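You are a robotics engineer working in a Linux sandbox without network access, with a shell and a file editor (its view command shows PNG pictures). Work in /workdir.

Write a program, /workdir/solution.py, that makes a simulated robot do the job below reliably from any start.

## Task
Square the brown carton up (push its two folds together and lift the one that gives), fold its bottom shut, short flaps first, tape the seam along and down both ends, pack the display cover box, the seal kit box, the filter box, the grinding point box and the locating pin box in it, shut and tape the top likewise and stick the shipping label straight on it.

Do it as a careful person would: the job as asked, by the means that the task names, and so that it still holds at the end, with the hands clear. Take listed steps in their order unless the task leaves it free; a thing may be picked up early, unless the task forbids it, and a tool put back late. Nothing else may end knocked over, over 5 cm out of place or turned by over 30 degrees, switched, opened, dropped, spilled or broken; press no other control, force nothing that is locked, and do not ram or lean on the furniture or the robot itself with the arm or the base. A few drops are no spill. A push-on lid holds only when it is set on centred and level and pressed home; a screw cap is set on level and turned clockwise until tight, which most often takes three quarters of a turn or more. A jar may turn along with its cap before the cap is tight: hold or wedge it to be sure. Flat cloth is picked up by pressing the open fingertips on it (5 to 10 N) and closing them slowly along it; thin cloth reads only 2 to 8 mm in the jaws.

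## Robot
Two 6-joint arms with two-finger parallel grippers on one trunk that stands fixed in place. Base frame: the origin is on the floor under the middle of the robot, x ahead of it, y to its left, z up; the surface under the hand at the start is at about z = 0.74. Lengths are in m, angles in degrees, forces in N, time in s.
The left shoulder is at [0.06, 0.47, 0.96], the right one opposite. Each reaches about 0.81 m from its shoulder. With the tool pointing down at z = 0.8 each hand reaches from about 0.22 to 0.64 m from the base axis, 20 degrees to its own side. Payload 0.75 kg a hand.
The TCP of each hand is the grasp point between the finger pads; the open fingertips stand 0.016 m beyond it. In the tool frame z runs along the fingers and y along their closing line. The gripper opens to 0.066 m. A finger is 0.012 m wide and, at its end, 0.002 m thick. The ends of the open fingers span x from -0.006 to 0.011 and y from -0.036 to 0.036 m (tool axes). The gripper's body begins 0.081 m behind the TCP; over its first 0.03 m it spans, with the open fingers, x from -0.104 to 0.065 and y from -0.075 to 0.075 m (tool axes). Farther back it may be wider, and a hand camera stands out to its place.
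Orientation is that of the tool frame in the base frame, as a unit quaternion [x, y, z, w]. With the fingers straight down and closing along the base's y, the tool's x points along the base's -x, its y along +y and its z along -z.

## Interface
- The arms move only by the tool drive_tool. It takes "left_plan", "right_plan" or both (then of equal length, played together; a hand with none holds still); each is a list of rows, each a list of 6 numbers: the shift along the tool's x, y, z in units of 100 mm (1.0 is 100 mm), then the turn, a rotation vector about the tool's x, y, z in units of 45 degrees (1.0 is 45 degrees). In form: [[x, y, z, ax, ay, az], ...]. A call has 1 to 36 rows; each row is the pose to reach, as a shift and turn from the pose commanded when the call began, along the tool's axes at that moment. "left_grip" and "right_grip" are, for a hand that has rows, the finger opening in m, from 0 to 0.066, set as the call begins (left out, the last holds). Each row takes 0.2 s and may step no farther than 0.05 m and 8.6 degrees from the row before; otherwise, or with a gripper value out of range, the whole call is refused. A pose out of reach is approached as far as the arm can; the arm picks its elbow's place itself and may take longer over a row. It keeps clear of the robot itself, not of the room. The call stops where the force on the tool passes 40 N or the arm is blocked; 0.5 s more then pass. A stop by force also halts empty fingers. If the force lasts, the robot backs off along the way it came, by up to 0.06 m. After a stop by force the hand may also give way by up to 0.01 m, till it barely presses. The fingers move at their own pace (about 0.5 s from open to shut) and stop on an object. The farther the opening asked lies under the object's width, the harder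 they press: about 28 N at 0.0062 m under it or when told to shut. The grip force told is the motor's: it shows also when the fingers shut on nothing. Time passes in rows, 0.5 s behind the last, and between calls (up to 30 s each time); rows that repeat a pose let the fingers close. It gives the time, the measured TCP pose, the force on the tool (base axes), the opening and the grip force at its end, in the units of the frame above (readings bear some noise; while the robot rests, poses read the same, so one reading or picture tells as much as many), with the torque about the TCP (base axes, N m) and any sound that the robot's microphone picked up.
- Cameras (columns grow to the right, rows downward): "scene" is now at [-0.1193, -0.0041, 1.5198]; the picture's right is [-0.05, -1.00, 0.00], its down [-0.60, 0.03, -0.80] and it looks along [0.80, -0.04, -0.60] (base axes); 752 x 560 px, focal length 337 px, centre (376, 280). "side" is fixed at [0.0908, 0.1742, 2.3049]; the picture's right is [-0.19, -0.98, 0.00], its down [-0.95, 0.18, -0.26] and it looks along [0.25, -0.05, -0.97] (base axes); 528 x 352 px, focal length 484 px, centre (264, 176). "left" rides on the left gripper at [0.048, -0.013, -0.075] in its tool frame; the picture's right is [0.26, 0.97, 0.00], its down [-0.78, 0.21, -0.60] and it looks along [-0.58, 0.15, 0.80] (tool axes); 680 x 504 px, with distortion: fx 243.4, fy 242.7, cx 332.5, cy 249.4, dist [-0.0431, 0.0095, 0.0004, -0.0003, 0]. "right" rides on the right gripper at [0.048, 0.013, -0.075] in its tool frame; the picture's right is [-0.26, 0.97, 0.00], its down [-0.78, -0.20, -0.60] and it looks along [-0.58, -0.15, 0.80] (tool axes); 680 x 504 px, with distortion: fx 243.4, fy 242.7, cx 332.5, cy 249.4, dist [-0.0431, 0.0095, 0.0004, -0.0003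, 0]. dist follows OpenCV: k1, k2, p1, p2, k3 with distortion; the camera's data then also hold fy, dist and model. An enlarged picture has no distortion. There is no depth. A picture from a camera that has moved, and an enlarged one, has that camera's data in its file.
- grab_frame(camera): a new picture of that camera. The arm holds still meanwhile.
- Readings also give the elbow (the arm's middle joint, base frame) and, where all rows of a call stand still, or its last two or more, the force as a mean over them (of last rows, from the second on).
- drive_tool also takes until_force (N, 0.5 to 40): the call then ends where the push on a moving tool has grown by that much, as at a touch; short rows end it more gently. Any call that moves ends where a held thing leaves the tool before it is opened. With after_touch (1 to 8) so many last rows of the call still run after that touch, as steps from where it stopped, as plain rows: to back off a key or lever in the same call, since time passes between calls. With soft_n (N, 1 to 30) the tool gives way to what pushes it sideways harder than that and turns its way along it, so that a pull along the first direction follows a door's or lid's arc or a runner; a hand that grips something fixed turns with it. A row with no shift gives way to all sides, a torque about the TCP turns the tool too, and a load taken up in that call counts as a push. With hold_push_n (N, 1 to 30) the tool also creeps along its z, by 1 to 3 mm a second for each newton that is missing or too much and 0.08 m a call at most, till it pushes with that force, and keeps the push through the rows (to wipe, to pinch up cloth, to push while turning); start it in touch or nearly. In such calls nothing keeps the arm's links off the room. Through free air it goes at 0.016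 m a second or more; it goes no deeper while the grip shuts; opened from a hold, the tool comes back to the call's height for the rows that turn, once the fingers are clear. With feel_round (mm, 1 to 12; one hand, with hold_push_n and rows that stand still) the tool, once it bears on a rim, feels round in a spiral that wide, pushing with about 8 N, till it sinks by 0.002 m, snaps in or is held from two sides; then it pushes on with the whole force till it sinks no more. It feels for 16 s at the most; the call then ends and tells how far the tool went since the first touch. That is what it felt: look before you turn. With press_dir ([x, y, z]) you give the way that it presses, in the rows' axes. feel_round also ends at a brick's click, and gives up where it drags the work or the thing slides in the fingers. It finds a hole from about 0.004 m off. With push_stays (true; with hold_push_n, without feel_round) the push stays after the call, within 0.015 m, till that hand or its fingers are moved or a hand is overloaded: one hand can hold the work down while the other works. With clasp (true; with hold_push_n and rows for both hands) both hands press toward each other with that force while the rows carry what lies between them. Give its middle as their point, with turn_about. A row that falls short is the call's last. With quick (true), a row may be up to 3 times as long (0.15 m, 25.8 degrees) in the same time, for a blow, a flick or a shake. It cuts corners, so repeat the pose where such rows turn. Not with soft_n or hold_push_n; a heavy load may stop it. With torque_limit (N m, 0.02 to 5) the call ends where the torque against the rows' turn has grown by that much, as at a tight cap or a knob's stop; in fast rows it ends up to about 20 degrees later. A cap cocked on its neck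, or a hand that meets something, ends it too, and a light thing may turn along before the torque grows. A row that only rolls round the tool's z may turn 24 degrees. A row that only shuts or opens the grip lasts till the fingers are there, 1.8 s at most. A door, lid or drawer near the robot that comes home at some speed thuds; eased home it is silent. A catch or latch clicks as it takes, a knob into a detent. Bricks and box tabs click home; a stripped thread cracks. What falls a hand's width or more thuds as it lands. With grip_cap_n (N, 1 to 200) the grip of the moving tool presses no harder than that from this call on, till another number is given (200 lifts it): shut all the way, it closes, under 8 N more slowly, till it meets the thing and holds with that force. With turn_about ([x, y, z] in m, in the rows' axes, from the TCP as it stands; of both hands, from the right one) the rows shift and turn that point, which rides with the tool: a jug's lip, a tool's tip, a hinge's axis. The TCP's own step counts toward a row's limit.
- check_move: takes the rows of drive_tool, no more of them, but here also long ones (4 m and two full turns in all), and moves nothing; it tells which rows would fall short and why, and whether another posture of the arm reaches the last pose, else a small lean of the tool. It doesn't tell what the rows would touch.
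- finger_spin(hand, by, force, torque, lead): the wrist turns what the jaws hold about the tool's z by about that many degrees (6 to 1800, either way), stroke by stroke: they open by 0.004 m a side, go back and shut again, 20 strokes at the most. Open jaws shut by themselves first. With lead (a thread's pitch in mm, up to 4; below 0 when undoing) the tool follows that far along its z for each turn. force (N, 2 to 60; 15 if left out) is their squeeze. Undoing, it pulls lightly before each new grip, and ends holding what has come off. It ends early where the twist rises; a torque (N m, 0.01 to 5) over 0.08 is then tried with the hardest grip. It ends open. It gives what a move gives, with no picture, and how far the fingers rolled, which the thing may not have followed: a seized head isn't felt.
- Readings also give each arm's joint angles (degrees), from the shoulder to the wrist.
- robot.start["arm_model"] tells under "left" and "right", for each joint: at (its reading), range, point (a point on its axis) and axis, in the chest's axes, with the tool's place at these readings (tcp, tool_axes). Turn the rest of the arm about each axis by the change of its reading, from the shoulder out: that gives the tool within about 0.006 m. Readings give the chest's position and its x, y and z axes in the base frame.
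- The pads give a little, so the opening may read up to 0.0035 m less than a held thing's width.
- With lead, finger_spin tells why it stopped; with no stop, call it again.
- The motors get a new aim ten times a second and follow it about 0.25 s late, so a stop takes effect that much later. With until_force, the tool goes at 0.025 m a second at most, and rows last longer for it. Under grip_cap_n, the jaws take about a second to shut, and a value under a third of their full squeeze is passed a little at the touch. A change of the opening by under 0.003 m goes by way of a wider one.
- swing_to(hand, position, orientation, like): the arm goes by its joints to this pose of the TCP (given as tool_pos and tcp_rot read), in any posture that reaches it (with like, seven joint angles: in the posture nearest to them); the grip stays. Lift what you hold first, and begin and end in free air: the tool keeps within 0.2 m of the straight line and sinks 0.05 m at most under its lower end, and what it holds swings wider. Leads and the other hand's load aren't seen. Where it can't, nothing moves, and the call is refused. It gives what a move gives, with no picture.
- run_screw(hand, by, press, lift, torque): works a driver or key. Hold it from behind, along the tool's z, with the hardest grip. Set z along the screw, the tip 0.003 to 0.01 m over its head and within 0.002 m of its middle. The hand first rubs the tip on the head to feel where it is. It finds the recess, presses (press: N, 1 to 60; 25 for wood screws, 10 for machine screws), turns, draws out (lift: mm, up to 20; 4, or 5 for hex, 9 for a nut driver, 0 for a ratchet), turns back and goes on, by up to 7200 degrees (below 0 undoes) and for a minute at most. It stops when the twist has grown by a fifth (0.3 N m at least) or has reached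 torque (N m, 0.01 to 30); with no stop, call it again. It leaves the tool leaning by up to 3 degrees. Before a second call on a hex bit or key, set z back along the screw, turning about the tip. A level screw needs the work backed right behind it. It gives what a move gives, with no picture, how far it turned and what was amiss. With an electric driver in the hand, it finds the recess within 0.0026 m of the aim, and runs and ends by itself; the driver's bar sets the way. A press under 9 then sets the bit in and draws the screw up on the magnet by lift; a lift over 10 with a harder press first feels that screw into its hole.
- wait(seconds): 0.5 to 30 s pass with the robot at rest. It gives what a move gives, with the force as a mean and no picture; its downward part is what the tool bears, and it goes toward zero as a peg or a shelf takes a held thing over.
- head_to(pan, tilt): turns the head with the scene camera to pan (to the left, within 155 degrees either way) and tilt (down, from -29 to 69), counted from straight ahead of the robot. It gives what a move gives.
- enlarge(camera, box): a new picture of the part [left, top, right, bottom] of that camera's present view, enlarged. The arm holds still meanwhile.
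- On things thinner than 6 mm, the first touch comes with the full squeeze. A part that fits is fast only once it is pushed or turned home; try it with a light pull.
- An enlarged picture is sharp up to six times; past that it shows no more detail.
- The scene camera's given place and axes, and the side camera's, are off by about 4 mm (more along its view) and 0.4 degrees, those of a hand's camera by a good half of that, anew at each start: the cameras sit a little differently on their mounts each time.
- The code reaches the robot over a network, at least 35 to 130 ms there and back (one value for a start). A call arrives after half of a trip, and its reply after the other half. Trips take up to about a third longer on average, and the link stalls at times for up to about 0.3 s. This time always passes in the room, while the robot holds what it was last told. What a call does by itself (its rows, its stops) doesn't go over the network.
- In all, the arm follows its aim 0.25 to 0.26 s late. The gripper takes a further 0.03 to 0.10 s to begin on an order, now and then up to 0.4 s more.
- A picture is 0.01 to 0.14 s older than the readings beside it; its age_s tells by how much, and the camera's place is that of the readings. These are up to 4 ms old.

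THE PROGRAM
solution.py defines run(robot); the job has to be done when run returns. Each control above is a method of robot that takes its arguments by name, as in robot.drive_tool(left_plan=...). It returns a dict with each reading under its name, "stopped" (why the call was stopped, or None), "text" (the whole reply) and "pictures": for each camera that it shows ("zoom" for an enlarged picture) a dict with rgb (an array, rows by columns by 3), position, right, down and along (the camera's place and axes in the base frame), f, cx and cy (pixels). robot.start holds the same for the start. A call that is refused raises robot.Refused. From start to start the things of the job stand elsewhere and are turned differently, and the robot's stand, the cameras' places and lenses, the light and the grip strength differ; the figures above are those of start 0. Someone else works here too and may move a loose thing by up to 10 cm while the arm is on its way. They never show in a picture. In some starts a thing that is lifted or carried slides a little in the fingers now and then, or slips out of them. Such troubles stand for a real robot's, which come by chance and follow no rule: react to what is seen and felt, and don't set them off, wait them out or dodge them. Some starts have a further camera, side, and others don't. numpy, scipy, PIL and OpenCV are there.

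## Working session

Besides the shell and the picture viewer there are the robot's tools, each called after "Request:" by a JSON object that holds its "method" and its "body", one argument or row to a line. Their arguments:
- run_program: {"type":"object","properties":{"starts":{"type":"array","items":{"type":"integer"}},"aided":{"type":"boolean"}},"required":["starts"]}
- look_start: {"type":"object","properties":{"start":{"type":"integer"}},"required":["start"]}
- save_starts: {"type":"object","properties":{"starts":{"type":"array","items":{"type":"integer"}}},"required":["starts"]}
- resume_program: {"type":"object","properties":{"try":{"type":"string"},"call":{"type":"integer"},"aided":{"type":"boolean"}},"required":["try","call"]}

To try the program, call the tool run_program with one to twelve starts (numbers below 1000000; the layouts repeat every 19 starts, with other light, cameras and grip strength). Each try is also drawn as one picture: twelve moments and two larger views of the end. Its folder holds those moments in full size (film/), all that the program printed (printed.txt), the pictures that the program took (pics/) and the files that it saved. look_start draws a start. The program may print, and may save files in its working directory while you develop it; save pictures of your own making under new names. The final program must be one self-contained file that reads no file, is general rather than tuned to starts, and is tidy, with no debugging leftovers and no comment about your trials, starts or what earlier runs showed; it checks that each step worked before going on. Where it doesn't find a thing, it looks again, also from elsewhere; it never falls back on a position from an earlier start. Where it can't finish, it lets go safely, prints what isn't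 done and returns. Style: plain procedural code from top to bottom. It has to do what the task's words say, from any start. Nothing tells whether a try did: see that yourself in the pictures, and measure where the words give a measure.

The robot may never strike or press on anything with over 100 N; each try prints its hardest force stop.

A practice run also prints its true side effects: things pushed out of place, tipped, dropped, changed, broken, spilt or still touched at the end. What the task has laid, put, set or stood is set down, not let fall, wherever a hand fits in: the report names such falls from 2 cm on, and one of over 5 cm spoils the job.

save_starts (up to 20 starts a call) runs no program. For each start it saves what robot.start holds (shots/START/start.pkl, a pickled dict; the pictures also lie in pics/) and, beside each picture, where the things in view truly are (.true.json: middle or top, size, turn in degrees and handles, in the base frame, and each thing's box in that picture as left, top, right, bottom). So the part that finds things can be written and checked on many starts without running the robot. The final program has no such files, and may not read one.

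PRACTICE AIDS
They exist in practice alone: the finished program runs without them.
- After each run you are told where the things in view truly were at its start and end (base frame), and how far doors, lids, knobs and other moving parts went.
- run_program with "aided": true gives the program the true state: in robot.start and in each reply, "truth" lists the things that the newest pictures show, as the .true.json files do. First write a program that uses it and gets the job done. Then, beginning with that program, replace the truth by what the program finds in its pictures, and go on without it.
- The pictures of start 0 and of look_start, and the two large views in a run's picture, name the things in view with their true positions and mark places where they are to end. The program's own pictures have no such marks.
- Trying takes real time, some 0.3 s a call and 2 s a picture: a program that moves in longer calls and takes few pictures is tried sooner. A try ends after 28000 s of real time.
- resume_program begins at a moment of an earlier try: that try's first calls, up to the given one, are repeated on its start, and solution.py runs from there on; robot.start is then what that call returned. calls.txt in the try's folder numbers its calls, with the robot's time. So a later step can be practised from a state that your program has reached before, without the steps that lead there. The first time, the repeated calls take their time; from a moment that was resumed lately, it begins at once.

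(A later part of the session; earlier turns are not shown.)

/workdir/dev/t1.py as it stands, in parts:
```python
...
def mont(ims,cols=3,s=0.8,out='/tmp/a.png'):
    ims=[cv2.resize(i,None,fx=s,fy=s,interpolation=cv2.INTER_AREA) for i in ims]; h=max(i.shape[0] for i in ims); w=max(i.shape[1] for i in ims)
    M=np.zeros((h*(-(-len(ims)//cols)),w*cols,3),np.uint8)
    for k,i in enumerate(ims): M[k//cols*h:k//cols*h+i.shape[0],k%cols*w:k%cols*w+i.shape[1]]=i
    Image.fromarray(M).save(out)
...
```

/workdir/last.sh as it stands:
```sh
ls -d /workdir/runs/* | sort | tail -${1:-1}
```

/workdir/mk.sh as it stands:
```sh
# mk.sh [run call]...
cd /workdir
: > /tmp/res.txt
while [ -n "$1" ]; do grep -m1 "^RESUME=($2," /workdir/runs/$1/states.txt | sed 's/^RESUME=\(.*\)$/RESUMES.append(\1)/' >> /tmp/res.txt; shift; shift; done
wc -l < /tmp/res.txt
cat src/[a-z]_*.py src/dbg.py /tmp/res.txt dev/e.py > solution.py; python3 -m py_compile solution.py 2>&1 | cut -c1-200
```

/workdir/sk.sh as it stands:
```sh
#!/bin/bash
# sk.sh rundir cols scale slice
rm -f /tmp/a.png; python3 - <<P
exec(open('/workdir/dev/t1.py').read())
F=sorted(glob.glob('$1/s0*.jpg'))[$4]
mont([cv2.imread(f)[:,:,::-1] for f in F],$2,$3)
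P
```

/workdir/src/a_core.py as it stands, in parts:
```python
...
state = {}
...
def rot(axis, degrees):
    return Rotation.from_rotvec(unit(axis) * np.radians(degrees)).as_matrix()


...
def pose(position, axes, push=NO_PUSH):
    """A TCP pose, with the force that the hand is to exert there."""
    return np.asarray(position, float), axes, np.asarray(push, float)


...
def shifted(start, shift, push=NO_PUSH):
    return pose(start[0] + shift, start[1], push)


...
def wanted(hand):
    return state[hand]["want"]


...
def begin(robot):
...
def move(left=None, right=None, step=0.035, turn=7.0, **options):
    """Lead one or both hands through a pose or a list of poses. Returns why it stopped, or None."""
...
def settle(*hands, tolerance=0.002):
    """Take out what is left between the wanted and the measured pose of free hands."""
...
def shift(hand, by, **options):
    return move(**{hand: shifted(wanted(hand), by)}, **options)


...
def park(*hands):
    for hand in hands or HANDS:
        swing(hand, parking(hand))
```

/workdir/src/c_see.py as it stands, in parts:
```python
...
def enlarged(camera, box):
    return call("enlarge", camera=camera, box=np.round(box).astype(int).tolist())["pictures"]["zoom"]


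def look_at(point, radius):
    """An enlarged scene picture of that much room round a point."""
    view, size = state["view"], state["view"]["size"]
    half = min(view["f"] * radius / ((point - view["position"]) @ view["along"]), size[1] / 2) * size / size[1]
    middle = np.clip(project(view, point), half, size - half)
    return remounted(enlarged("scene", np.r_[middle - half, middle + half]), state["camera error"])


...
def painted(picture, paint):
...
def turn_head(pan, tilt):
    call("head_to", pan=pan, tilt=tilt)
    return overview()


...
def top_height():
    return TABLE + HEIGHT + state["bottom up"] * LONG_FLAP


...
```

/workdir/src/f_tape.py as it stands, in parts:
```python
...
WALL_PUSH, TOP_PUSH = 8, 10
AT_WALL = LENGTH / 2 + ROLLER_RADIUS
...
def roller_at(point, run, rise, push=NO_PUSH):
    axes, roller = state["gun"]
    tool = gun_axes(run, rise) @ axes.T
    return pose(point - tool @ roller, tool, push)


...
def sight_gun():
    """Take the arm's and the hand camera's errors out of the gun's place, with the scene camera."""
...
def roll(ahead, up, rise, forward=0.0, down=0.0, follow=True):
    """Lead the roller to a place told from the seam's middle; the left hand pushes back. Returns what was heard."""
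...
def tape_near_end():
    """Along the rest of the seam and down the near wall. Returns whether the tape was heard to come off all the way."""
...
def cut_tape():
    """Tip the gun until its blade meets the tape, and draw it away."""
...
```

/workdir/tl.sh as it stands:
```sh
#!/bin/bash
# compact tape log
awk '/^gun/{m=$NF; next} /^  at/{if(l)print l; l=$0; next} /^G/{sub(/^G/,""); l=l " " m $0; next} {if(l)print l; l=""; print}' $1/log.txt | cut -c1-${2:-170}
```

View /tmp/a.png

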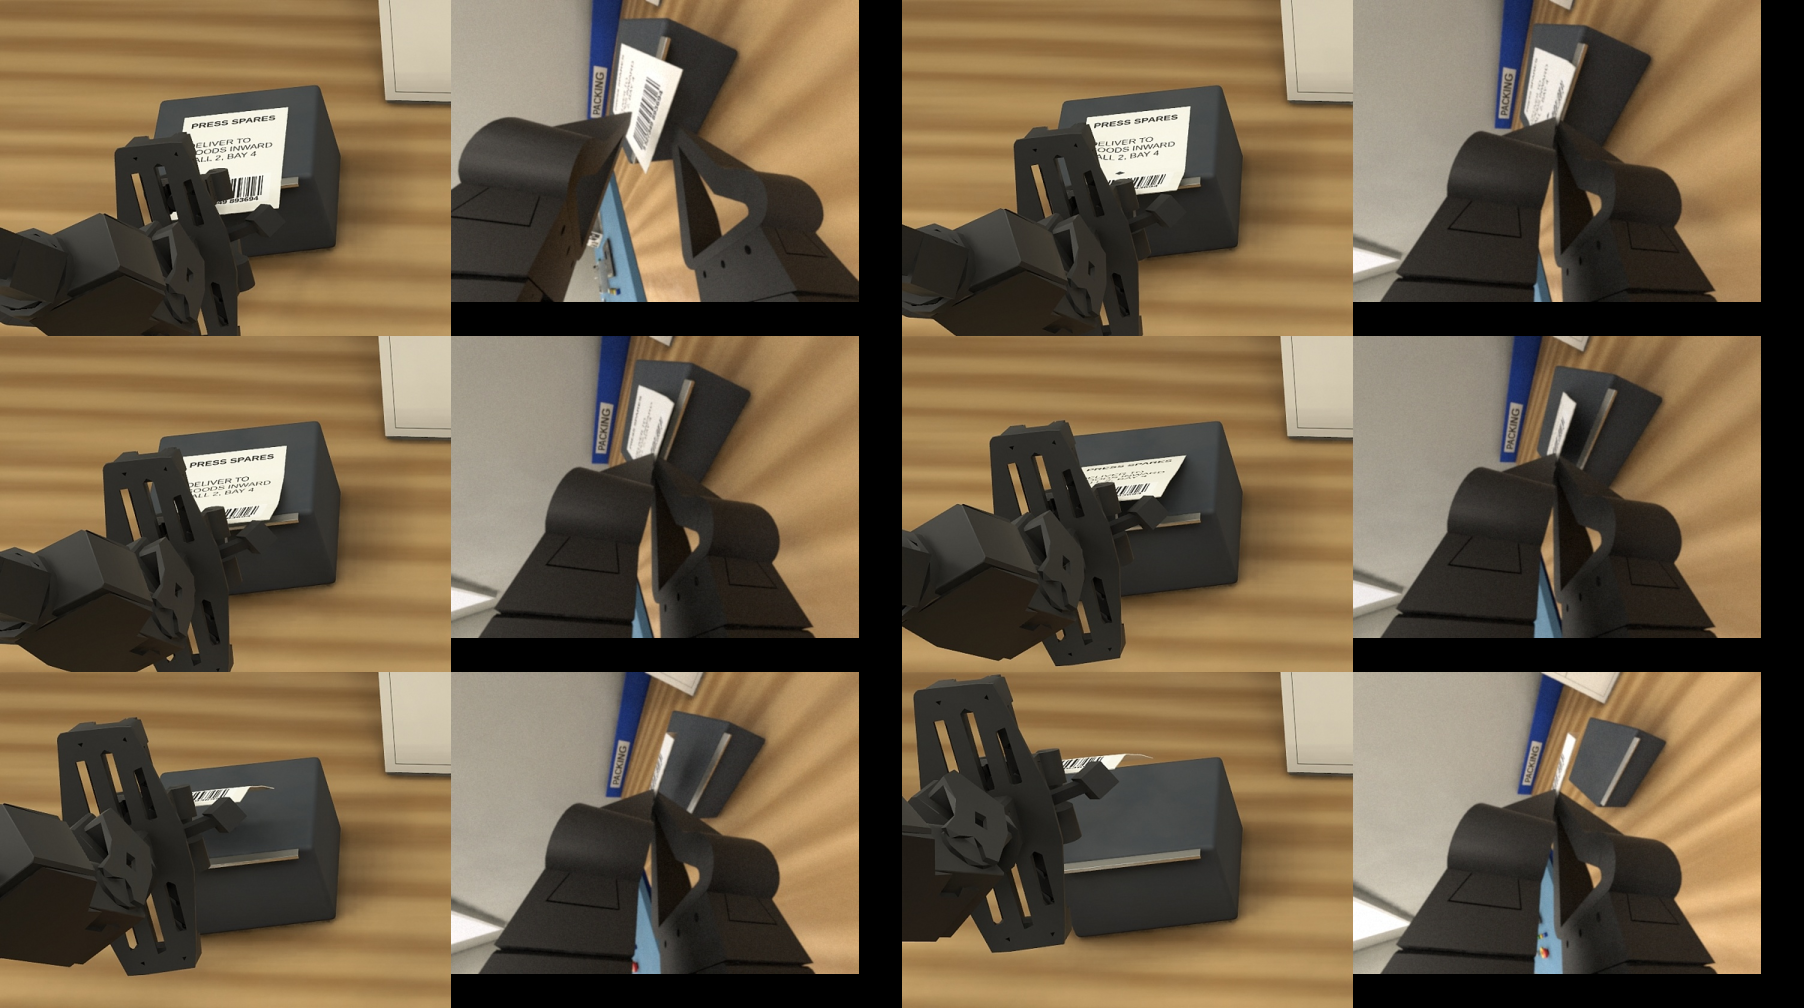

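```bash
cd /workdir; ./tl.sh runs/072_start1 150 | sed -n '/MARK gun/,/MARK taped/p'; ./tl.sh runs/070_start1 150 | sed -n '/MARK gun/,/MARK taped/p'
```

```text
MARK gun 376 t 539.6
  at -160 30 -> -157 35  0.25 h -173 -4 25 r85 y-6 n-4 | -160 9 34 r90 y-10 n-3 | tw-7 dr47 0.42 s -171 -1 26 r85 y-7 n-4 | -160 9 34 r90 y-10 n-3 | t
  at -145 -58 -> -147 -59  0.3 h -149 2 -61 r89 y-1 n-2 | -134 2 -48 r95 y1 n-2 | tw-9 dr46
  at -126 -58 -> -116 -58 rip 0.23 h -127 8 -57 r88 y-2 n0 | -123 -2 -50 r90 y3 n-2 | tw-13 dr44
  at -126 -58 -> -121 -58  0.23 h -127 3 -60 r88 y-2 n-1 | -123 -8 -53 r91 y5 n-3 | tw-15 dr43
  at -126 -30 -> -120 -32 snap, rip 0.25 h -126 0 -31 r88 y-1 n-2 | -124 -5 -27 r91 y2 n-3 | tw-17 dr44
  at -126 -5 -> -124 -8 rip 0.27 h -128 1 -10 r89 y-1 n-1 | -125 -4 -5 r92 y2 n-2 | tw-19 dr43
  at -126 -2 -> -132 -1 
  at -126 13 -> -113 12 rip
  at -96 16 -> -88 17  0.29 h -76 -12 15 r92 y3 n-3 | -64 -13 28 r98 y5 n-4 | tw-14 dr44 0.37 s -73 -16 18 r93 y4 n-4 | -64 -13 28 r98 y5 n-4 | tw-12 
  at -94 12 -> -82 7 rip 0.28 h -76 -1 7 r87 y1 n-1 | -65 7 16 r91 y-2 n-0 | tw-10 dr45
  at -70 12 -> -60 9 rip 0.28 h -58 3 8 r77 y0 n-1 | -43 7 16 r82 y1 n-0 | tw-9 dr44
  at -45 12 -> -36 8 rip 0.29 h -35 4 8 r76 y-0 n-1 | -22 11 16 r81 y-3 n0 | tw-9 dr44
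match [  0.4151   0.0126 -22.2762  -2.7806  90.0222  89.9931  90.3299  90.0725] 0.346
 C=([0.382, -0.059, 0.792], 157.0, 90) Ftf=90.3 bbf=90.0 btf=90.3 bw=87.7 lbf=89.7 ltf=90.4 lw=92.3 rtf=90.0
MARK aside 403 t 573.3
  at -15 12 -> -7 7 rip
  at 15 12 -> 24 7 rip
  at 40 12 -> 48 7 rip
  at 65 12 -> 72 7 rip 0.29 h 73 6 8 r76 y0 n-0 | 88 11 16 r81 y-1 n0 | tw-9 dr43
  at 90 12 -> 88 8 rip 0.28 h 88 7 8 r75 y-0 n-1 | 103 11 15 r80 y0 n-0 | tw-9 dr42
  at 90 12 -> 95 12  0.29 h 95 9 13 r50 y0 n1 | 108 11 14 r54 y-0 n1 | tw-9 dr39
  at 90 12 -> 93 10  0.3 h 93 10 15 r29 y-1 n1 | 101 9 11 r33 y0 n-0 | tw-11 dr38
  at 106 12 -> 101 14  0.32 h 101 -1 15 r29 y-2 n-1 | 109 1 12 r33 y-1 n-1 | tw-11 dr38
  at 116 14 -> 117 13  0.26 h 132 -9 -6 r37 y0 n-6 | 144 -4 -9 r41 y1 n-5 | tw-2 dr39
  at 130 10 -> 131 10  0.27 h 130 1 10 r30 y-1 n-1 | 143 5 4 r35 y-1 n0 | tw-2 dr38
  at 126 -6 -> 127 -6  0.27 h 128 -0 -7 r30 y-2 n-1 | 141 5 -12 r35 y-1 n0 | tw-2 dr38
  at 126 -6 -> 114 -5  0.27 h 117 2 -8 r31 y-0 n-1 | 132 6 -13 r36 y-0 n-0 | tw-1 dr38
  at 126 -6 -> 112 -6  0.24 h 118 8 -12 r31 y2 n-1 | 130 10 -16 r35 y1 n-0 | tw2 dr36
  at 126 -6 -> 114 -6 rip 0.17 h 114 2 -6 r29 y-1 n-1 | 132 10 -14 r35 y2 n-1 | tw2 dr36
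  at 126 -6 -> 114 -5  0.17 h 114 2 -5 r29 y-1 n-0 | 130 10 -13 r34 y2 n-1 | tw2 dr36
  at 126 -30 -> 114 -27 rip 0.17 h 114 -1 -27 r29 y-1 n-1 | 130 7 -36 r35 y2 n-1 | tw2 dr36
  at 126 -58 -> 114 -55 rip, snap, rip 0.15 h 114 -1 -55 r29 y-1 n-1 | 130 7 -63 r34 y3 n-2 | tw2 dr36
  at 126 -58 -> 113 -56 rip
   436 heard: snap
  at 126 -58 -> 112 -56 snap
  at 160 -58 -> 161 -57 
  at 170 50 -> 169 51  0.16 h 169 -1 51 r60 y-1 n-2 | 185 8 55 r65 y1 n-1 | tw2 dr36
TAPED False False
MARK taped 439 t 611.8
MARK gun 142 t 202.5
  at -160 30 -> -145 22  0.28 h -150 13 21 r88 y-2 n-3 | -145 12 25 r90 y0 n-4 | tw-2 dr46 0.47 s -145 10 23 r90 y0 n-4 | -145 12 25 r90 y1 n-4 | tw0 
  at -145 -58 -> -145 -59  0.27 h -146 -1 -59 r90 y-0 n-2 | -145 0 -57 r90 y1 n-2 | tw0 dr47
  at -126 -58 -> -105 -59  0.25 h -117 -2 -60 r88 y-3 n-0 | -124 -8 -60 r86 y1 n-2 | tw-4 dr45
  at -126 -58 -> -114 -60  0.26 h -118 -6 -60 r89 y-1 n-2 | -122 -8 -61 r89 y2 n-2 | tw-6 dr45
  at -126 -30 -> -117 -30 rip 0.29 h -122 -2 -32 r89 y-1 n-1 | -123 -2 -32 r89 y1 n-1 | tw-8 dr44
  at -126 -5 -> -119 -6 rip 0.28 h -123 -0 -7 r89 y-1 n-2 | -122 2 -5 r90 y0 n-1 | tw-9 dr44
  at -126 -2 -> -127 -1 
  at -126 13 -> -118 13 
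  at -96 16 -> -90 16 rip 0.3 h -87 -6 13 r89 y0 n-2 | -82 -4 19 r92 y3 n-2 | tw-8 dr44 0.41 s -85 -2 14 r90 y-1 n-2 | -82 1 18 r92 y-2 n-2 | tw-8 dr4
  at -94 12 -> -87 10 rip 0.31 h -87 1 9 r84 y-1 n-1 | -82 3 14 r87 y-0 n-1 | tw-8 dr43
  at -70 12 -> -63 10 rip 0.3 h -63 2 9 r76 y-0 n-1 | -59 3 14 r78 y-1 n-2 | tw-8 dr43
  at -45 12 -> -40 10 rip 0.29 h -40 1 10 r76 y-1 n-2 | -36 2 14 r77 y1 n-2 | tw-8 dr43
match [  0.4056  -0.0274 -20.5874   2.8891  89.9594  89.9738  90.805   89.5948] 0.294
 C=([0.381, -0.103, 0.866], -21.0, 90) Fbf=90.3 bbf=90.3 btf=0.2 bw=87.6 lbf=90.3 rbf=90.0 rw=92.4
MARK aside 169 t 237.6
  at -15 12 -> -8 9 rip
  at 15 12 -> 23 9 rip
  at 40 12 -> 48 9 rip
  at 65 12 -> 72 9 rip 0.31 h 72 2 9 r76 y-0 n-2 | 77 2 14 r78 y1 n-2 | tw-8 dr42
  at 90 12 -> 89 9 rip 0.31 h 89 2 9 r75 y-0 n-2 | 94 3 14 r77 y1 n-2 | tw-8 dr42
  at 90 12 -> 93 9  0.31 h 93 4 10 r50 y-1 n-0 | 100 6 11 r53 y-0 n-1 | tw-9 dr41
  at 90 12 -> 93 10  0.33 h 92 3 12 r30 y-1 n0 | 99 5 10 r32 y-1 n-0 | tw-10 dr40
  at 106 12 -> 105 11  0.33 h 106 -1 11 r30 y-2 n-1 | 112 1 10 r32 y-2 n-1 | tw-9 dr40
  at 116 14 -> 116 13  0.3 h 125 4 -1 r34 y2 n-3 | 133 6 -2 r38 y1 n-3 | tw-4 dr38
  at 130 10 -> 130 11  0.3 h 130 0 12 r30 y-2 n-1 | 138 4 9 r33 y-1 n-1 | tw-4 dr39
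  at 126 -6 -> 126 -6  0.31 h 126 -1 -6 r30 y-2 n-1 | 134 2 -9 r33 y-2 n-1 | tw-4 dr39
  at 126 -6 -> 114 -4  0.28 h 117 3 -12 r31 y1 n-2 | 130 7 -16 r36 y0 n-1 | tw-1 dr38
  at 126 -6 -> 111 -5  0.26 h 114 3 -10 r31 y1 n-1 | 129 7 -15 r36 y-0 n-1 | tw1 dr37
  at 126 -6 -> 111 -4 rip 0.25 h 117 7 -10 r32 y2 n-1 | 130 10 -13 r36 y1 n-1 | tw4 dr35
  at 126 -6 -> 116 -6  0.23 h 120 10 -10 r31 y2 n-1 | 130 8 -12 r35 y1 n-2 | tw6 dr33
  at 126 -30 -> 118 -27 rip 0.22 h 120 8 -29 r30 y1 n-0 | 129 4 -32 r33 y-1 n-2 | tw7 dr31
  at 126 -58 -> 120 -55 rip 0.17 h 120 1 -55 r29 y-1 n-1 | 129 2 -57 r32 y-1 n-3 | tw7 dr31
  at 126 -58 -> 119 -55 
  at 126 -58 -> 119 -54 
   203 heard: snap
  at 126 -58 -> 122 -54 snap
  at 160 -58 -> 162 -58 
  at 170 50 -> 169 53  0.19 h 169 0 53 r60 y-1 n-2 | 172 -0 59 r61 y-1 n-4 | tw7 dr31
TAPED True True
MARK taped 206 t 278.3
```

View /workdir/runs/072_start1/film.png

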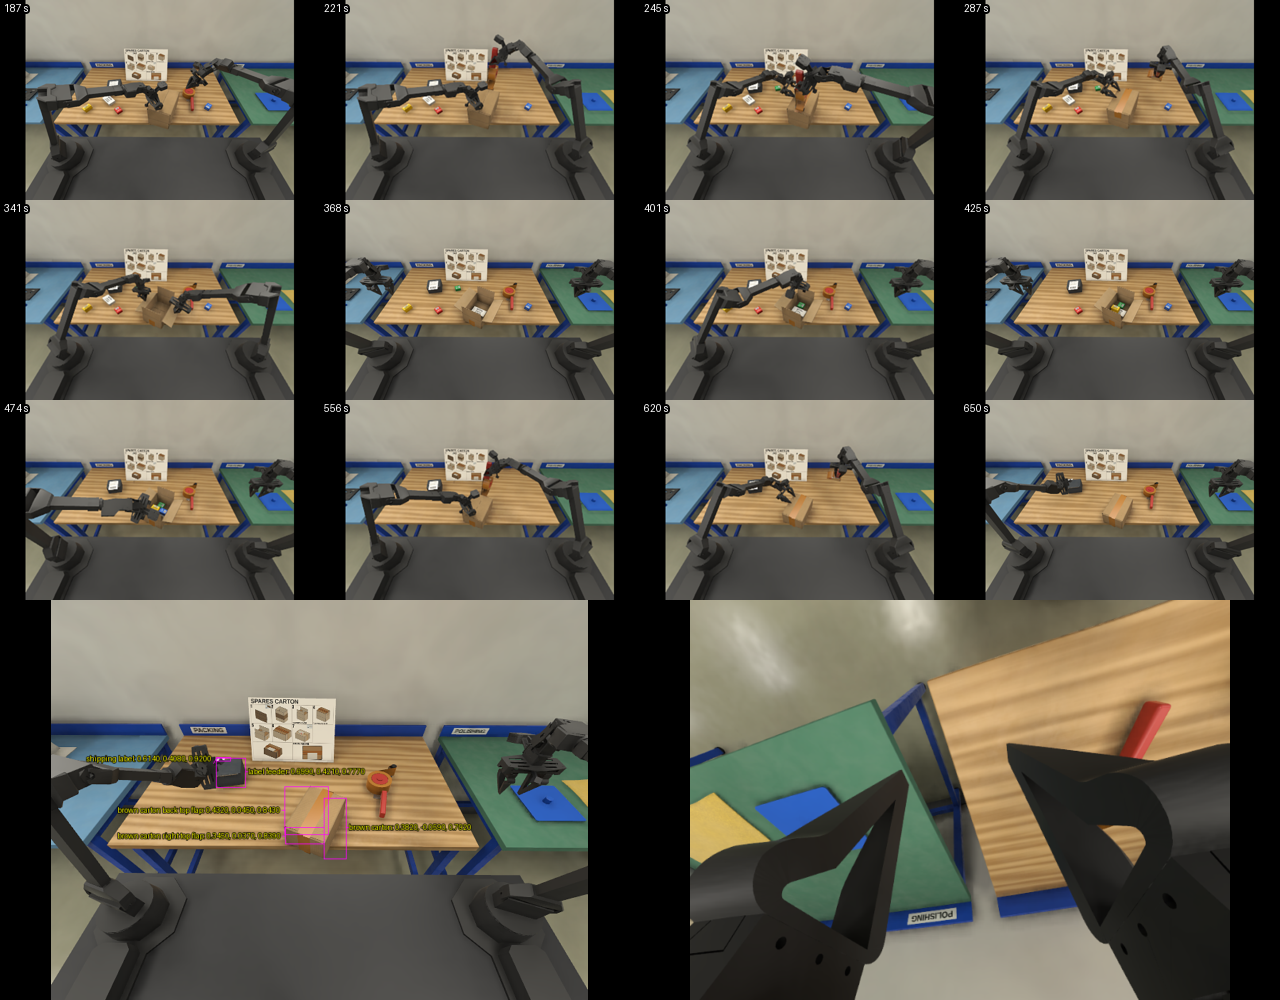

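```bash
cd /workdir; ls runs/072_start1/s0*.jpg | tr '\n' ' ' | sed 's/runs.072_start1.//g'; ls runs/072_start1/pics/*.png | sed 's/.*pics.//' | tail -22 | tr '\n' ' '; ls runs/072_start1/film; python3 - <<'E'
exec(open('/workdir/dev/t1.py').read())
F=sorted(glob.glob('runs/072_start1/pics/*_zoom.png'))
ims=[cv2.imread(f)[:,:,::-1] for f in F[-11:-9]]
mont(ims,2,1.2)
E
```

```text
s0242.jpg s0243.jpg s0246.jpg s0258.jpg s0260.jpg s0268.jpg s0271.jpg s0284.jpg s0286.jpg s0289.jpg s0301.jpg s0303.jpg s0304.jpg s0307.jpg s0319.jpg s0321.jpg s0324.jpg s0337.jpg s0340.jpg s0355.jpg s0366.jpg s0369.jpg s0379.jpg s0380.jpg s0382.jpg s0384.jpg s0386.jpg s0388.jpg s0390.jpg s0394.jpg s0395.jpg s0397.jpg s0399.jpg s0401.jpg s0403.jpg s0408.jpg s0410.jpg s0412.jpg s0414.jpg s0416.jpg s0418.jpg s0420.jpg s0422.jpg s0424.jpg s0426.jpg s0428.jpg s0430.jpg s0432.jpg s0434.jpg s0439.jpg s0448.jpg s0450.jpg s0452.jpg s0457.jpg s0458.jpg s0460.jpg s0461.jpg s0463.jpg s0464.jpg s0466.jpg s0467.jpg s0469.jpg s0470.jpg s0472.jpg s0473.jpg 474_zoom.png 476_zoom.png 478_zoom.png 480_zoom.png 485_zoom.png 495_zoom.png 496_scene.png 497_zoom.png 498_scene.png 499_zoom.png 504_zoom.png 505_left.png 507_zoom.png 508_left.png 510_zoom.png 511_left.png 513_zoom.png 514_left.png 516_zoom.png 517_left.png 519_zoom.png 520_left.png 00_187s.png
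01_221s.png
02_245s.png
03_287s.png
04_341s.png
05_368s.png
06_401s.png
07_425s.png
08_474s.png
09_556s.png
10_620s.png
11_650s.png
```

View /tmp/a.png

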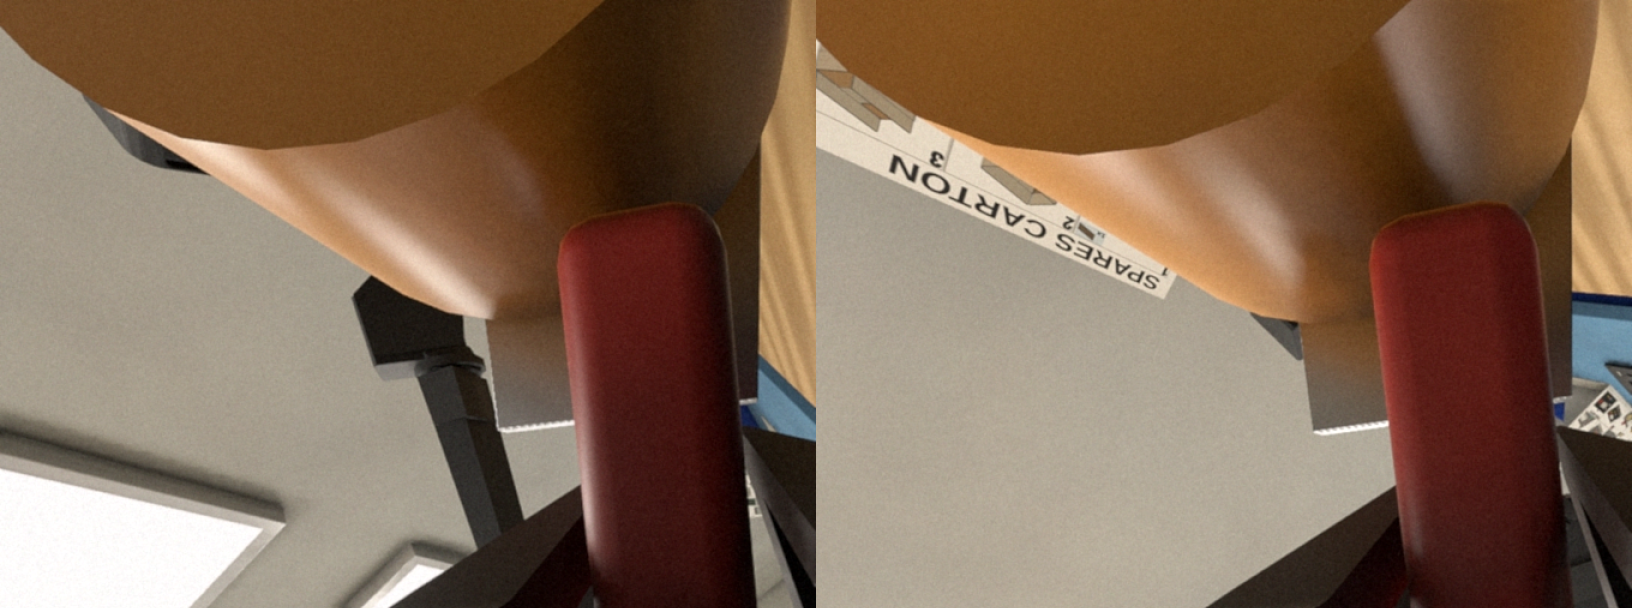

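```bash
cd /workdir; python3 - <<'E'
exec(open('/workdir/dev/t1.py').read())
ims=[cv2.imread('runs/072_start1/'+f)[:,:,::-1] for f in ['pics/495_zoom.png','s0380.jpg','s0395.jpg']]
ims[0]=cv2.resize(ims[0][150:530,130:640],(752,560),interpolation=cv2.INTER_CUBIC)
mont(ims,3,0.9)
E
```

```text
(no output)
```

View /tmp/a.png

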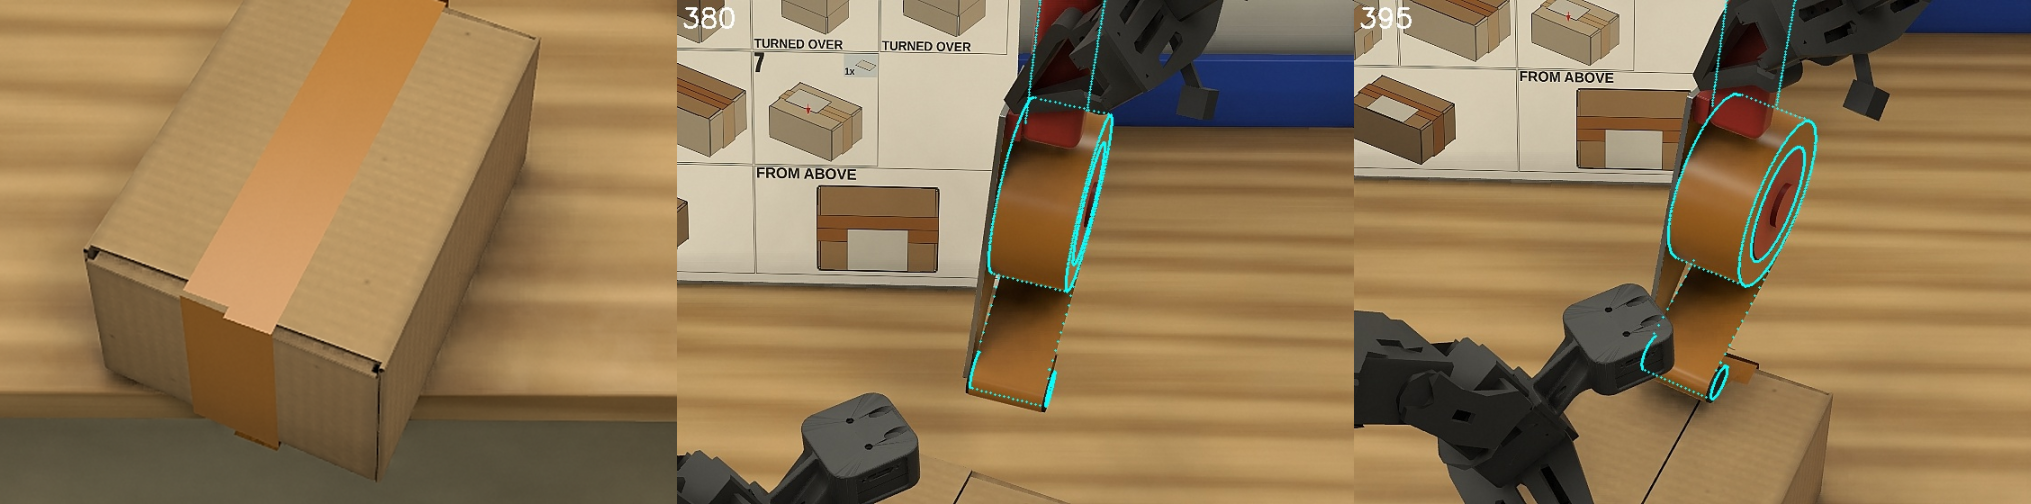

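```bash
cd /workdir; cat > dev/e.py <<'E'
def run(robot):
    begin(robot)
    park(); v=turn_head(0,30)
    W=ndimage.binary_opening(painted(v,'white'),iterations=2)
    for i,box in enumerate([(310,190,400,257),(380,190,470,257),(310,240,400,307),(380,240,470,307)]):
        cv2.imwrite('s%04d.jpg'%i,enlarged('scene',box)['rgb'][:,:,::-1])
E
./mk.sh
```

```text
0
```

Request:
{"method": "run_program", "body": {
  "starts": [12]
}}

```text
start 12: the program ran to its end; ended at 6 s after 8 calls; force stops 0; side effects: none; picture: runs/073_start12/film.png
truly, at the start (base frame, m): brown carton middle [0.465, 0.125, 0.742], turned -90.0 degrees; display cover box middle [0.383, 0.32, 0.752], turned -40.0 degrees; brown carton inside top [0.42, 0.125, 0.818], turned -90.0 degrees; seal kit box middle [0.651, 0.262, 0.752], turned 109.0 degrees; filter box middle [0.344, 0.464, 0.758], turned -49.0 degrees; grinding point box middle [0.521, 0.486, 0.751], turned -145.0 degrees; locating pin box middle [0.466, -0.43, 0.754], turned 52.0 degrees; shipping label middle [0.6, 0.37, 0.815], turned -90.0 degrees; brown carton back bottom flap middle [0.376, -0.025, 0.751], turned to 0.0 degrees (shut 90.0, open 0.0); brown carton left bottom flap middle [0.38, 0.16, 0.748], turned to 0.0 degrees (shut 90.0, open 0.0); brown carton left wall middle [0.465, 0.16, 0.748], turned to 2.0 degrees (shut 90.0, open 0.0); brown carton back wall middle [0.465, -0.025, 0.751], turned to 178.0 degrees (shut 90.0, open 0.0); brown carton front bottom flap middle [0.376, 0.125, 0.742], turned to 0.0 degrees (shut 90.0, open 0.0); label feeder middle [0.626, 0.37, 0.777], turned -90.0 degrees; brown carton left top flap middle [0.55, 0.16, 0.748], turned to 0.0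 degrees (shut 90.0, open 0.0); brown carton back top flap middle [0.554, -0.025, 0.751], turned to 0.0 degrees (shut 90.0, open 0.0)
truly, at the end (base frame, m): brown carton middle [0.465, 0.125, 0.742], turned -90.0 degrees; display cover box middle [0.383, 0.32, 0.752], turned -40.0 degrees; brown carton inside top [0.42, 0.125, 0.818], turned -90.0 degrees; seal kit box middle [0.651, 0.262, 0.752], turned 109.0 degrees; filter box middle [0.344, 0.464, 0.758], turned -49.0 degrees; grinding point box middle [0.521, 0.486, 0.751], turned -145.0 degrees; locating pin box middle [0.466, -0.43, 0.754], turned 52.0 degrees; shipping label middle [0.6, 0.37, 0.815], turned -90.0 degrees; label feeder middle [0.626, 0.37, 0.777], turned -90.0 degrees; red tape gun middle [0.489, -0.276, 0.769], turned 10.0 degrees
truly, parts that move: brown carton back bottom flap turns from 90 (shut) to 0 (open) degrees: 0 at the start, 0 to 0 on the way, 0 at the end; brown carton left bottom flap turns from 90 (shut) to 0 (open) degrees: 0 at the start, 0 to 0 on the way, 0 at the end; brown carton left wall turns from 90 (shut) to 0 (open) degrees: 2 at the start, 2 to 2 on the way, 2 at the end; brown carton back wall turns from 90 (shut) to 0 (open) degrees: 178 at the start, 178 to 178 on the way, 178 at the end; brown carton front bottom flap turns from 90 (shut) to 0 (open) degrees: 0 at the start, 0 to 0 on the way, 0 at the end; brown carton left top flap turns from 90 (shut) to 0 (open) degrees: 0 at the start, 0 to 0 on the way, 0 at the end; brown carton back top flap turns from 90 (shut) to 0 (open) degrees: 0 at the start, 0 to 0 on the way, 0 at the end; brown carton front top flap turns from 90 (shut) to 0 (open) degrees: 0 at the start, 0 to 0 on the way, 0 at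 the end
```

```bash
cd /workdir; ./sk.sh runs/073_start12 2 1.0 ":"
```

```text
(no output)
```

View /tmp/a.png

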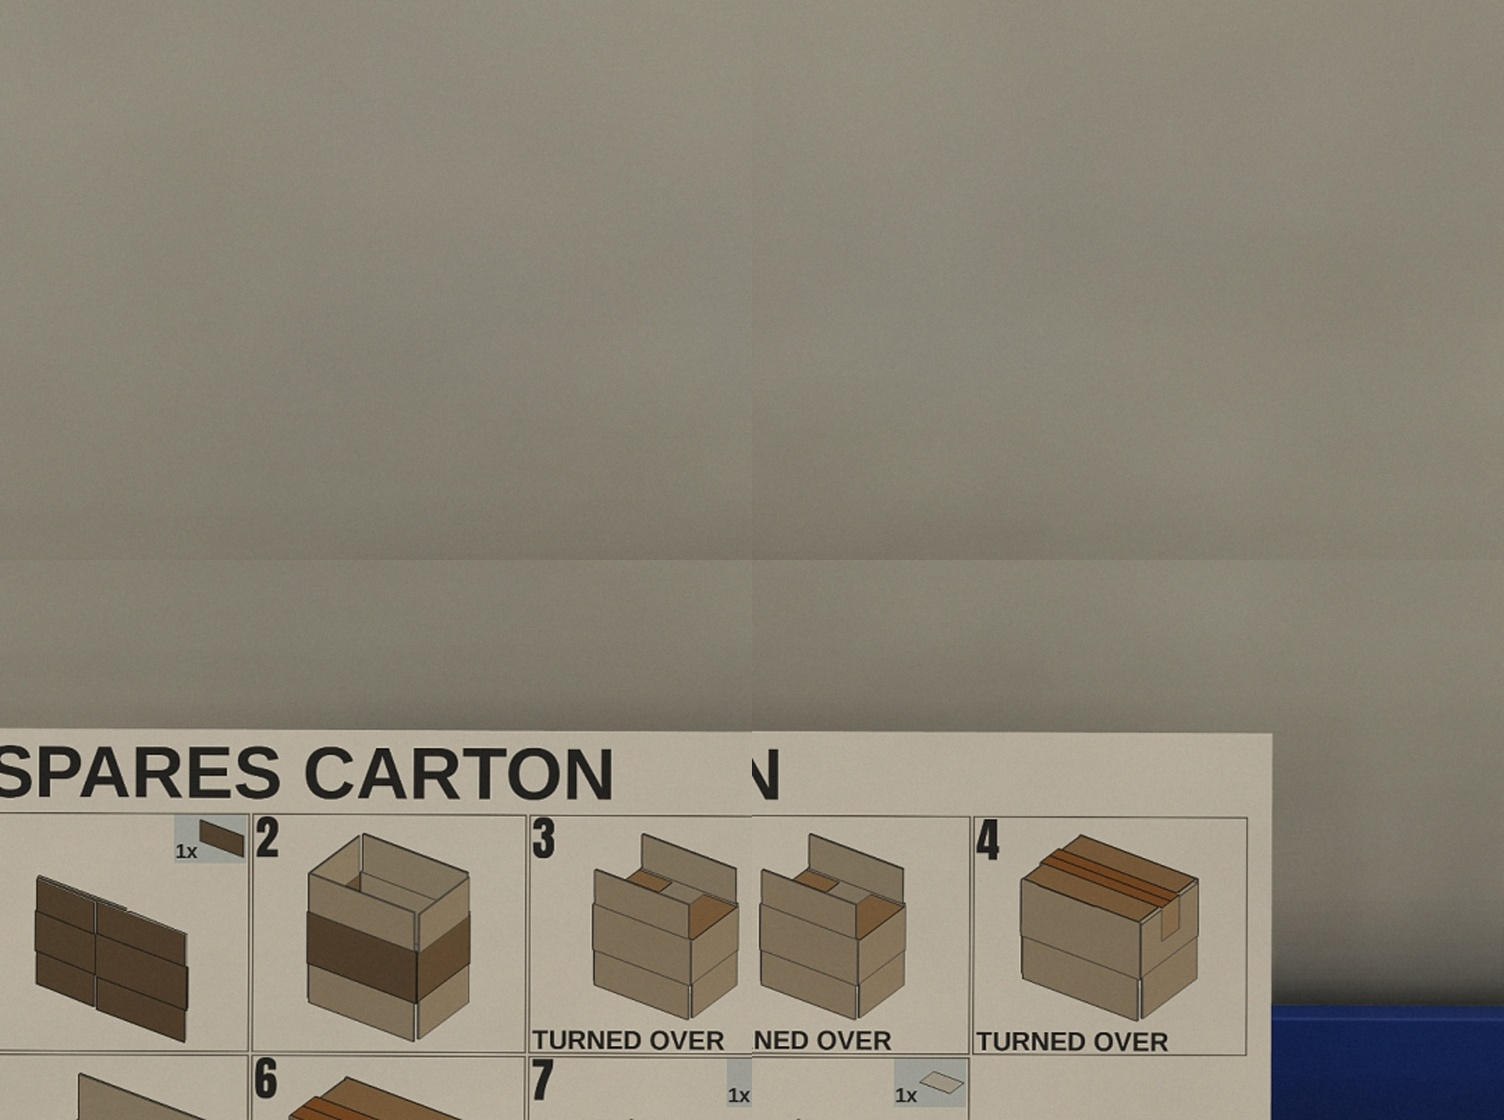

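```bash
cd /workdir; cat > dev/e.py <<'E'
def run(robot):
    begin(robot)
    centre, along = state["carton"]
    ready = roller_at(centre + 0.16 * along + (top_height() + 0.03) * Z, -along, 90)
    move(right=[pose(wanted("right")[0], rot(Z, -100) @ wanted("right")[1]), shifted(ready, -0.1 * Y), ready])
    roll(-0.16, 0.03, 90, follow=False)
    sight_gun()
    roll(-0.145, -0.066, 90)
    settle("right")
    for up in (-0.066,-0.066,-0.06,-0.054,-0.048,-0.042,-0.036,-0.03,-0.02,-0.005): roll(-AT_WALL, up, 90, WALL_PUSH)
E
./mk.sh 072_start1 376; sed -n '374,378p' runs/072_start1/calls.txt
```

```text
1
374 535.4 s drive_tool
375 538.0 s drive_tool
376 539.6 s drive_tool
377 545.2 s drive_tool
378 546.0 s drive_tool
```

Request:
{"method": "resume_program", "body": {
  "try": "072_start1",
  "call": 376,
  "aided": true
}}

```text
start 1: the program ran to its end; ended at 566 s after 27 calls; force stops 0; side effects: pk carton back top is still touched; pk carton front top is still touched; pk gun is still touched; picture: runs/074_start1/film.png
truly, at the start (base frame, m): display cover box middle [0.549, 0.441, 0.752], turned 48.0 degrees; brown carton inside top [0.444, 0.165, 0.818], turned -87.0 degrees; seal kit box middle [0.703, 0.211, 0.752], turned 19.0 degrees; filter box middle [0.455, 0.586, 0.758], turned 146.0 degrees; grinding point box middle [0.44, 0.333, 0.751], turned 132.0 degrees; locating pin box middle [0.478, -0.398, 0.754], turned -130.0 degrees; shipping label middle [0.673, 0.417, 0.815], turned -80.0 degrees; brown carton back bottom flap middle [0.408, 0.013, 0.751], turned to 0.0 degrees (shut 90.0, open 0.0); brown carton front bottom flap middle [0.4, 0.163, 0.742], turned to 0.0 degrees (shut 90.0, open 0.0); brown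 carton back wall middle [0.497, 0.018, 0.751], turned to 178.0 degrees (shut 90.0, open 0.0); brown carton left bottom flap middle [0.402, 0.198, 0.748], turned to 0.0 degrees (shut 90.0, open 0.0); brown carton left wall middle [0.487, 0.202, 0.748], turned to 2.0 degrees (shut 90.0, open 0.0); brown carton back top flap middle [0.585, 0.022, 0.751], turned to 0.0 degrees (shut 90.0, open 0.0); brown carton front top flap middle [0.577, 0.172, 0.742], turned to 0.0 degrees (shut 90.0, open 0.0); brown carton left top flap middle [0.572, 0.207, 0.748], turned to 0.0 degrees (shut 90.0, open 0.0); label feeder middle [0.699, 0.421, 0.777], turned -80.0 degrees
truly, at the end (base frame, m): brown carton middle [0.382, -0.059, 0.792], turned 157.0 degrees; display cover box middle [0.419, 0.013, 0.755], turned 65.0 degrees; brown carton inside top [0.411, 0.012, 0.748], turned 157.0 degrees; seal kit box middle [0.482, -0.002, 0.76], turned -24.0 degrees; filter box middle [0.427, 0.038, 0.785], turned 66.0 degrees; grinding point box middle [0.361, 0.049, 0.758], turned 66.0 degrees; locating pin box middle [0.405, -0.022, 0.781], turned -26.0 degrees; shipping label middle [0.673, 0.417, 0.815], turned -80.0 degrees; brown carton right top flap middle [0.345, 0.037, 0.839], turned to 90.0 degrees (shut 90.0, open 0.0); brown carton back top flap middle [0.432, 0.045, 0.843], turned to 90.3 degrees (shut 90.0, open 0.0); brown carton right wall middle [0.311, 0.053, 0.792], turned to 92.3 degrees (shut 90.0, open 0.0); brown carton front top flap middle [0.396, -0.024, 0.843], turned to 90.3 degrees (shut 90.0, open 0.0); red tape gun middle [0.583, -0.066, 0.978], turned 128.0 degrees; brown carton right bottom flap middle [0.345, 0.037, 0.745], turned to 89.7 degrees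 (shut 90.0, open 0.0); brown carton back bottom flap middle [0.432, 0.045, 0.742], turned to 90.0 degrees (shut 90.0, open 0.0); brown carton left top flap middle [0.483, -0.016, 0.839], turned to 90.4 degrees (shut 90.0, open 0.0)
truly, parts that move: brown carton back bottom flap turns from 90 (shut) to 0 (open) degrees: 0 at the start, 0 to 90.1 on the way, 90 at the end; brown carton front bottom flap turns from 90 (shut) to 0 (open) degrees: 0 at the start, 0 to 90.1 on the way, 90 at the end; brown carton back wall turns from 90 (shut) to 0 (open) degrees: 178 at the start, 87.6 to 178 on the way, 87.7 at the end; brown carton left bottom flap turns from 90 (shut) to 0 (open) degrees: 0 at the start, 0 to 89.8 on the way, 89.7 at the end; brown carton left wall turns from 90 (shut) to 0 (open) degrees: 2 at the start, 2 to 92.4 on the way, 92.4 at the end; brown carton back top flap turns from 90 (shut) to 0 (open) degrees: 0 at the start, -79.9 to 90.3 on the way, 90.3 at the end; brown carton front top flap turns from 90 (shut) to 0 (open) degrees: 0 at the start, -64.9 to 90.4 on the way, 90.3 at the end; brown carton left top flap turns from 90 (shut) to 0 (open) degrees: 0 at the start, 0 to 149.6 on the way, 90.4 at the end
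```

```bash
cd /workdir; ./tl.sh $(./last.sh) 120
```

```text
  at -160 30 -> -157 35  0.25 h -174 -4 25 r85 y-6 n-4 | -160 7 34 r90 y-7 n-3 | tw-7 dr47 0.42 s -171 -1 26 r85 y-7 n-4
  at -145 -66 -> -147 -64  0.3 h -148 3 -66 r89 y-1 n-1 | -135 4 -54 r95 y-1 n-2 | tw-9 dr46
  at -126 -66 -> -117 -67 rip 0.24 h -126 7 -65 r89 y-2 n-0 | -123 -2 -60 r91 y2 n-2 | tw-12 dr45
  at -126 -66 -> -119 -67  0.26 h -124 1 -65 r89 y-1 n-2 | -123 0 -64 r90 y-2 n-2 | tw-14 dr45
  at -126 -60 -> -120 -60 rip 0.26 h -124 -2 -60 r89 y-0 n-2 | -123 -6 -58 r91 y2 n-2 | tw-16 dr45
  at -126 -54 -> -121 -57  0.26 h -124 0 -58 r89 y-1 n-1 | -123 -1 -56 r91 y-1 n-1 | tw-17 dr44
  at -126 -48 -> -123 -52  0.26 h -127 3 -53 r89 y-1 n-0 | -124 -2 -50 r91 y3 n-1 | tw-18 dr43
  at -126 -42 -> -126 -45 snap, rip 0.26 h -128 2 -47 r89 y-0 n-1 | -123 -3 -42 r92 y2 n-2 | tw-19 dr43
  at -126 -36 -> -127 -41  0.28 h -130 3 -43 r89 y-0 n-1 | -122 -4 -36 r92 y4 n-2 | tw-20 dr43
  at -126 -30 -> -127 -33 rip 0.29 h -131 3 -33 r88 y-0 n-1 | -123 -1 -27 r92 y2 n-2 | tw-21 dr42
  at -126 -20 -> -130 -22  0.31 h -133 2 -23 r88 y-0 n-1 | -123 -1 -15 r93 y2 n-2 | tw-22 dr42
```

```bash
cd /workdir; cat > dev/e.py <<'E'
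def run(robot):
    begin(robot)
    global TAPE_DOWN
    TAPE_DOWN=0.04
    tape_near_end()
    for up in (-0.047,-0.054,-0.061,-0.068,-0.075,-0.082,-0.089): roll(AT_WALL, up, 30, -7)
    TAPE_DOWN=0.089
    cut_tape(); shift('right',-0.15*Y); C,al=state['carton']
    cv2.imwrite('s9000.jpg',look_at(C-0.11*al+0.87*Z,0.08)['rgb'][:,:,::-1])
E
./mk.sh 070_start1 169
```

```text
1
```

Request:
{"method": "resume_program", "body": {
  "try": "070_start1",
  "call": 169,
  "aided": true
}}

```text
start 1: the program ran to its end; ended at 293 s after 54 calls; force stops 0; side effects: pk carton back bottom is still touched; pk gun is still touched; picture: runs/075_start1/film.png
truly, at the start (base frame, m): display cover box middle [0.549, 0.441, 0.752], turned 48.0 degrees; brown carton inside top [0.444, 0.165, 0.818], turned -87.0 degrees; seal kit box middle [0.703, 0.211, 0.752], turned 19.0 degrees; filter box middle [0.455, 0.586, 0.758], turned 146.0 degrees; grinding point box middle [0.44, 0.333, 0.751], turned 132.0 degrees; locating pin box middle [0.478, -0.398, 0.754], turned -130.0 degrees; shipping label middle [0.673, 0.417, 0.815], turned -80.0 degrees; brown carton back bottom flap middle [0.408, 0.013, 0.751], turned to 0.0 degrees (shut 90.0, open 0.0); brown carton front bottom flap middle [0.4, 0.163, 0.742], turned to 0.0 degrees (shut 90.0, open 0.0); brown carton back wall middle [0.497, 0.018, 0.751], turned to 178.0 degrees (shut 90.0, open 0.0); brown carton left bottom flap middle [0.402, 0.198, 0.748], turned to 0.0 degrees (shut 90.0, open 0.0); brown carton left wall middle [0.487, 0.202, 0.748], turned to 2.0 degrees (shut 90.0, open 0.0); brown carton back top flap middle [0.585, 0.022, 0.751], turned to 0.0 degrees (shut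 90.0, open 0.0); brown carton front top flap middle [0.577, 0.172, 0.742], turned to 0.0 degrees (shut 90.0, open 0.0); brown carton left top flap middle [0.572, 0.207, 0.748], turned to 0.0 degrees (shut 90.0, open 0.0); label feeder middle [0.699, 0.421, 0.777], turned -80.0 degrees
truly, at the end (base frame, m): brown carton middle [0.381, -0.102, 0.866], turned -21.0 degrees; display cover box middle [0.549, 0.441, 0.752], turned 48.0 degrees; brown carton inside top [0.409, -0.03, 0.911], turned -21.0 degrees; seal kit box middle [0.703, 0.211, 0.752], turned 19.0 degrees; filter box middle [0.455, 0.586, 0.758], turned 146.0 degrees; grinding point box middle [0.44, 0.333, 0.751], turned 132.0 degrees; locating pin box middle [0.478, -0.398, 0.754], turned -130.0 degrees; shipping label middle [0.673, 0.417, 0.815], turned -80.0 degrees; brown carton back bottom flap middle [0.416, 0.008, 0.917], turned to 90.3 degrees (shut 90.0, open 0.0); brown carton back wall middle [0.43, 0.044, 0.866], turned to 87.6 degrees (shut 90.0, open 0.0); brown carton right bottom flap middle [0.474, -0.057, 0.913], turned to 90.1 degrees (shut 90.0, open 0.0); red tape gun middle [0.22, -0.126, 1.126], turned -13.0 degrees; brown carton front bottom flap middle [0.395, -0.066, 0.917], turned to 90.2 degrees (shut 90.0, open 0.0); brown carton left bottom flap middle [0.337, -0.002, 0.913], turned to 90.3 degrees (shut 90.0, open 0.0); brown carton right wall middle [0.51, -0.068, 0.866], turned to 92.4 degrees (shut 90.0, open 0.0); brown carton back top flap middle [0.429, 0.043, 0.778], turned to 0.7 degrees (shut 90.0, open 0.0)
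truly, parts that move: brown carton back bottom flap turns from 90 (shut) to 0 (open) degrees: 0 at the start, 0 to 90.3 on the way, 90.3 at the end; brown carton front bottom flap turns from 90 (shut) to 0 (open) degrees: 0 at the start, 0 to 90.3 on the way, 90.2 at the end; brown carton back wall turns from 90 (shut) to 0 (open) degrees: 178 at the start, 87.6 to 178 on the way, 87.6 at the end; brown carton left bottom flap turns from 90 (shut) to 0 (open) degrees: 0 at the start, 0 to 90.4 on the way, 90.3 at the end; brown carton left wall turns from 90 (shut) to 0 (open) degrees: 2 at the start, 2 to 92.4 on the way, 92.4 at the end; brown carton back top flap turns from 90 (shut) to 0 (open) degrees: 0 at the start, -1.1 to 0.7 on the way, 0.7 at the end; brown carton front top flap turns from 90 (shut) to 0 (open) degrees: 0 at the start, 0 to 0 on the way, 0 at the end; brown carton left top flap turns from 90 (shut) to 0 (open) degrees: 0 at the start, 0 to 0 on the way, -0 at the end
```

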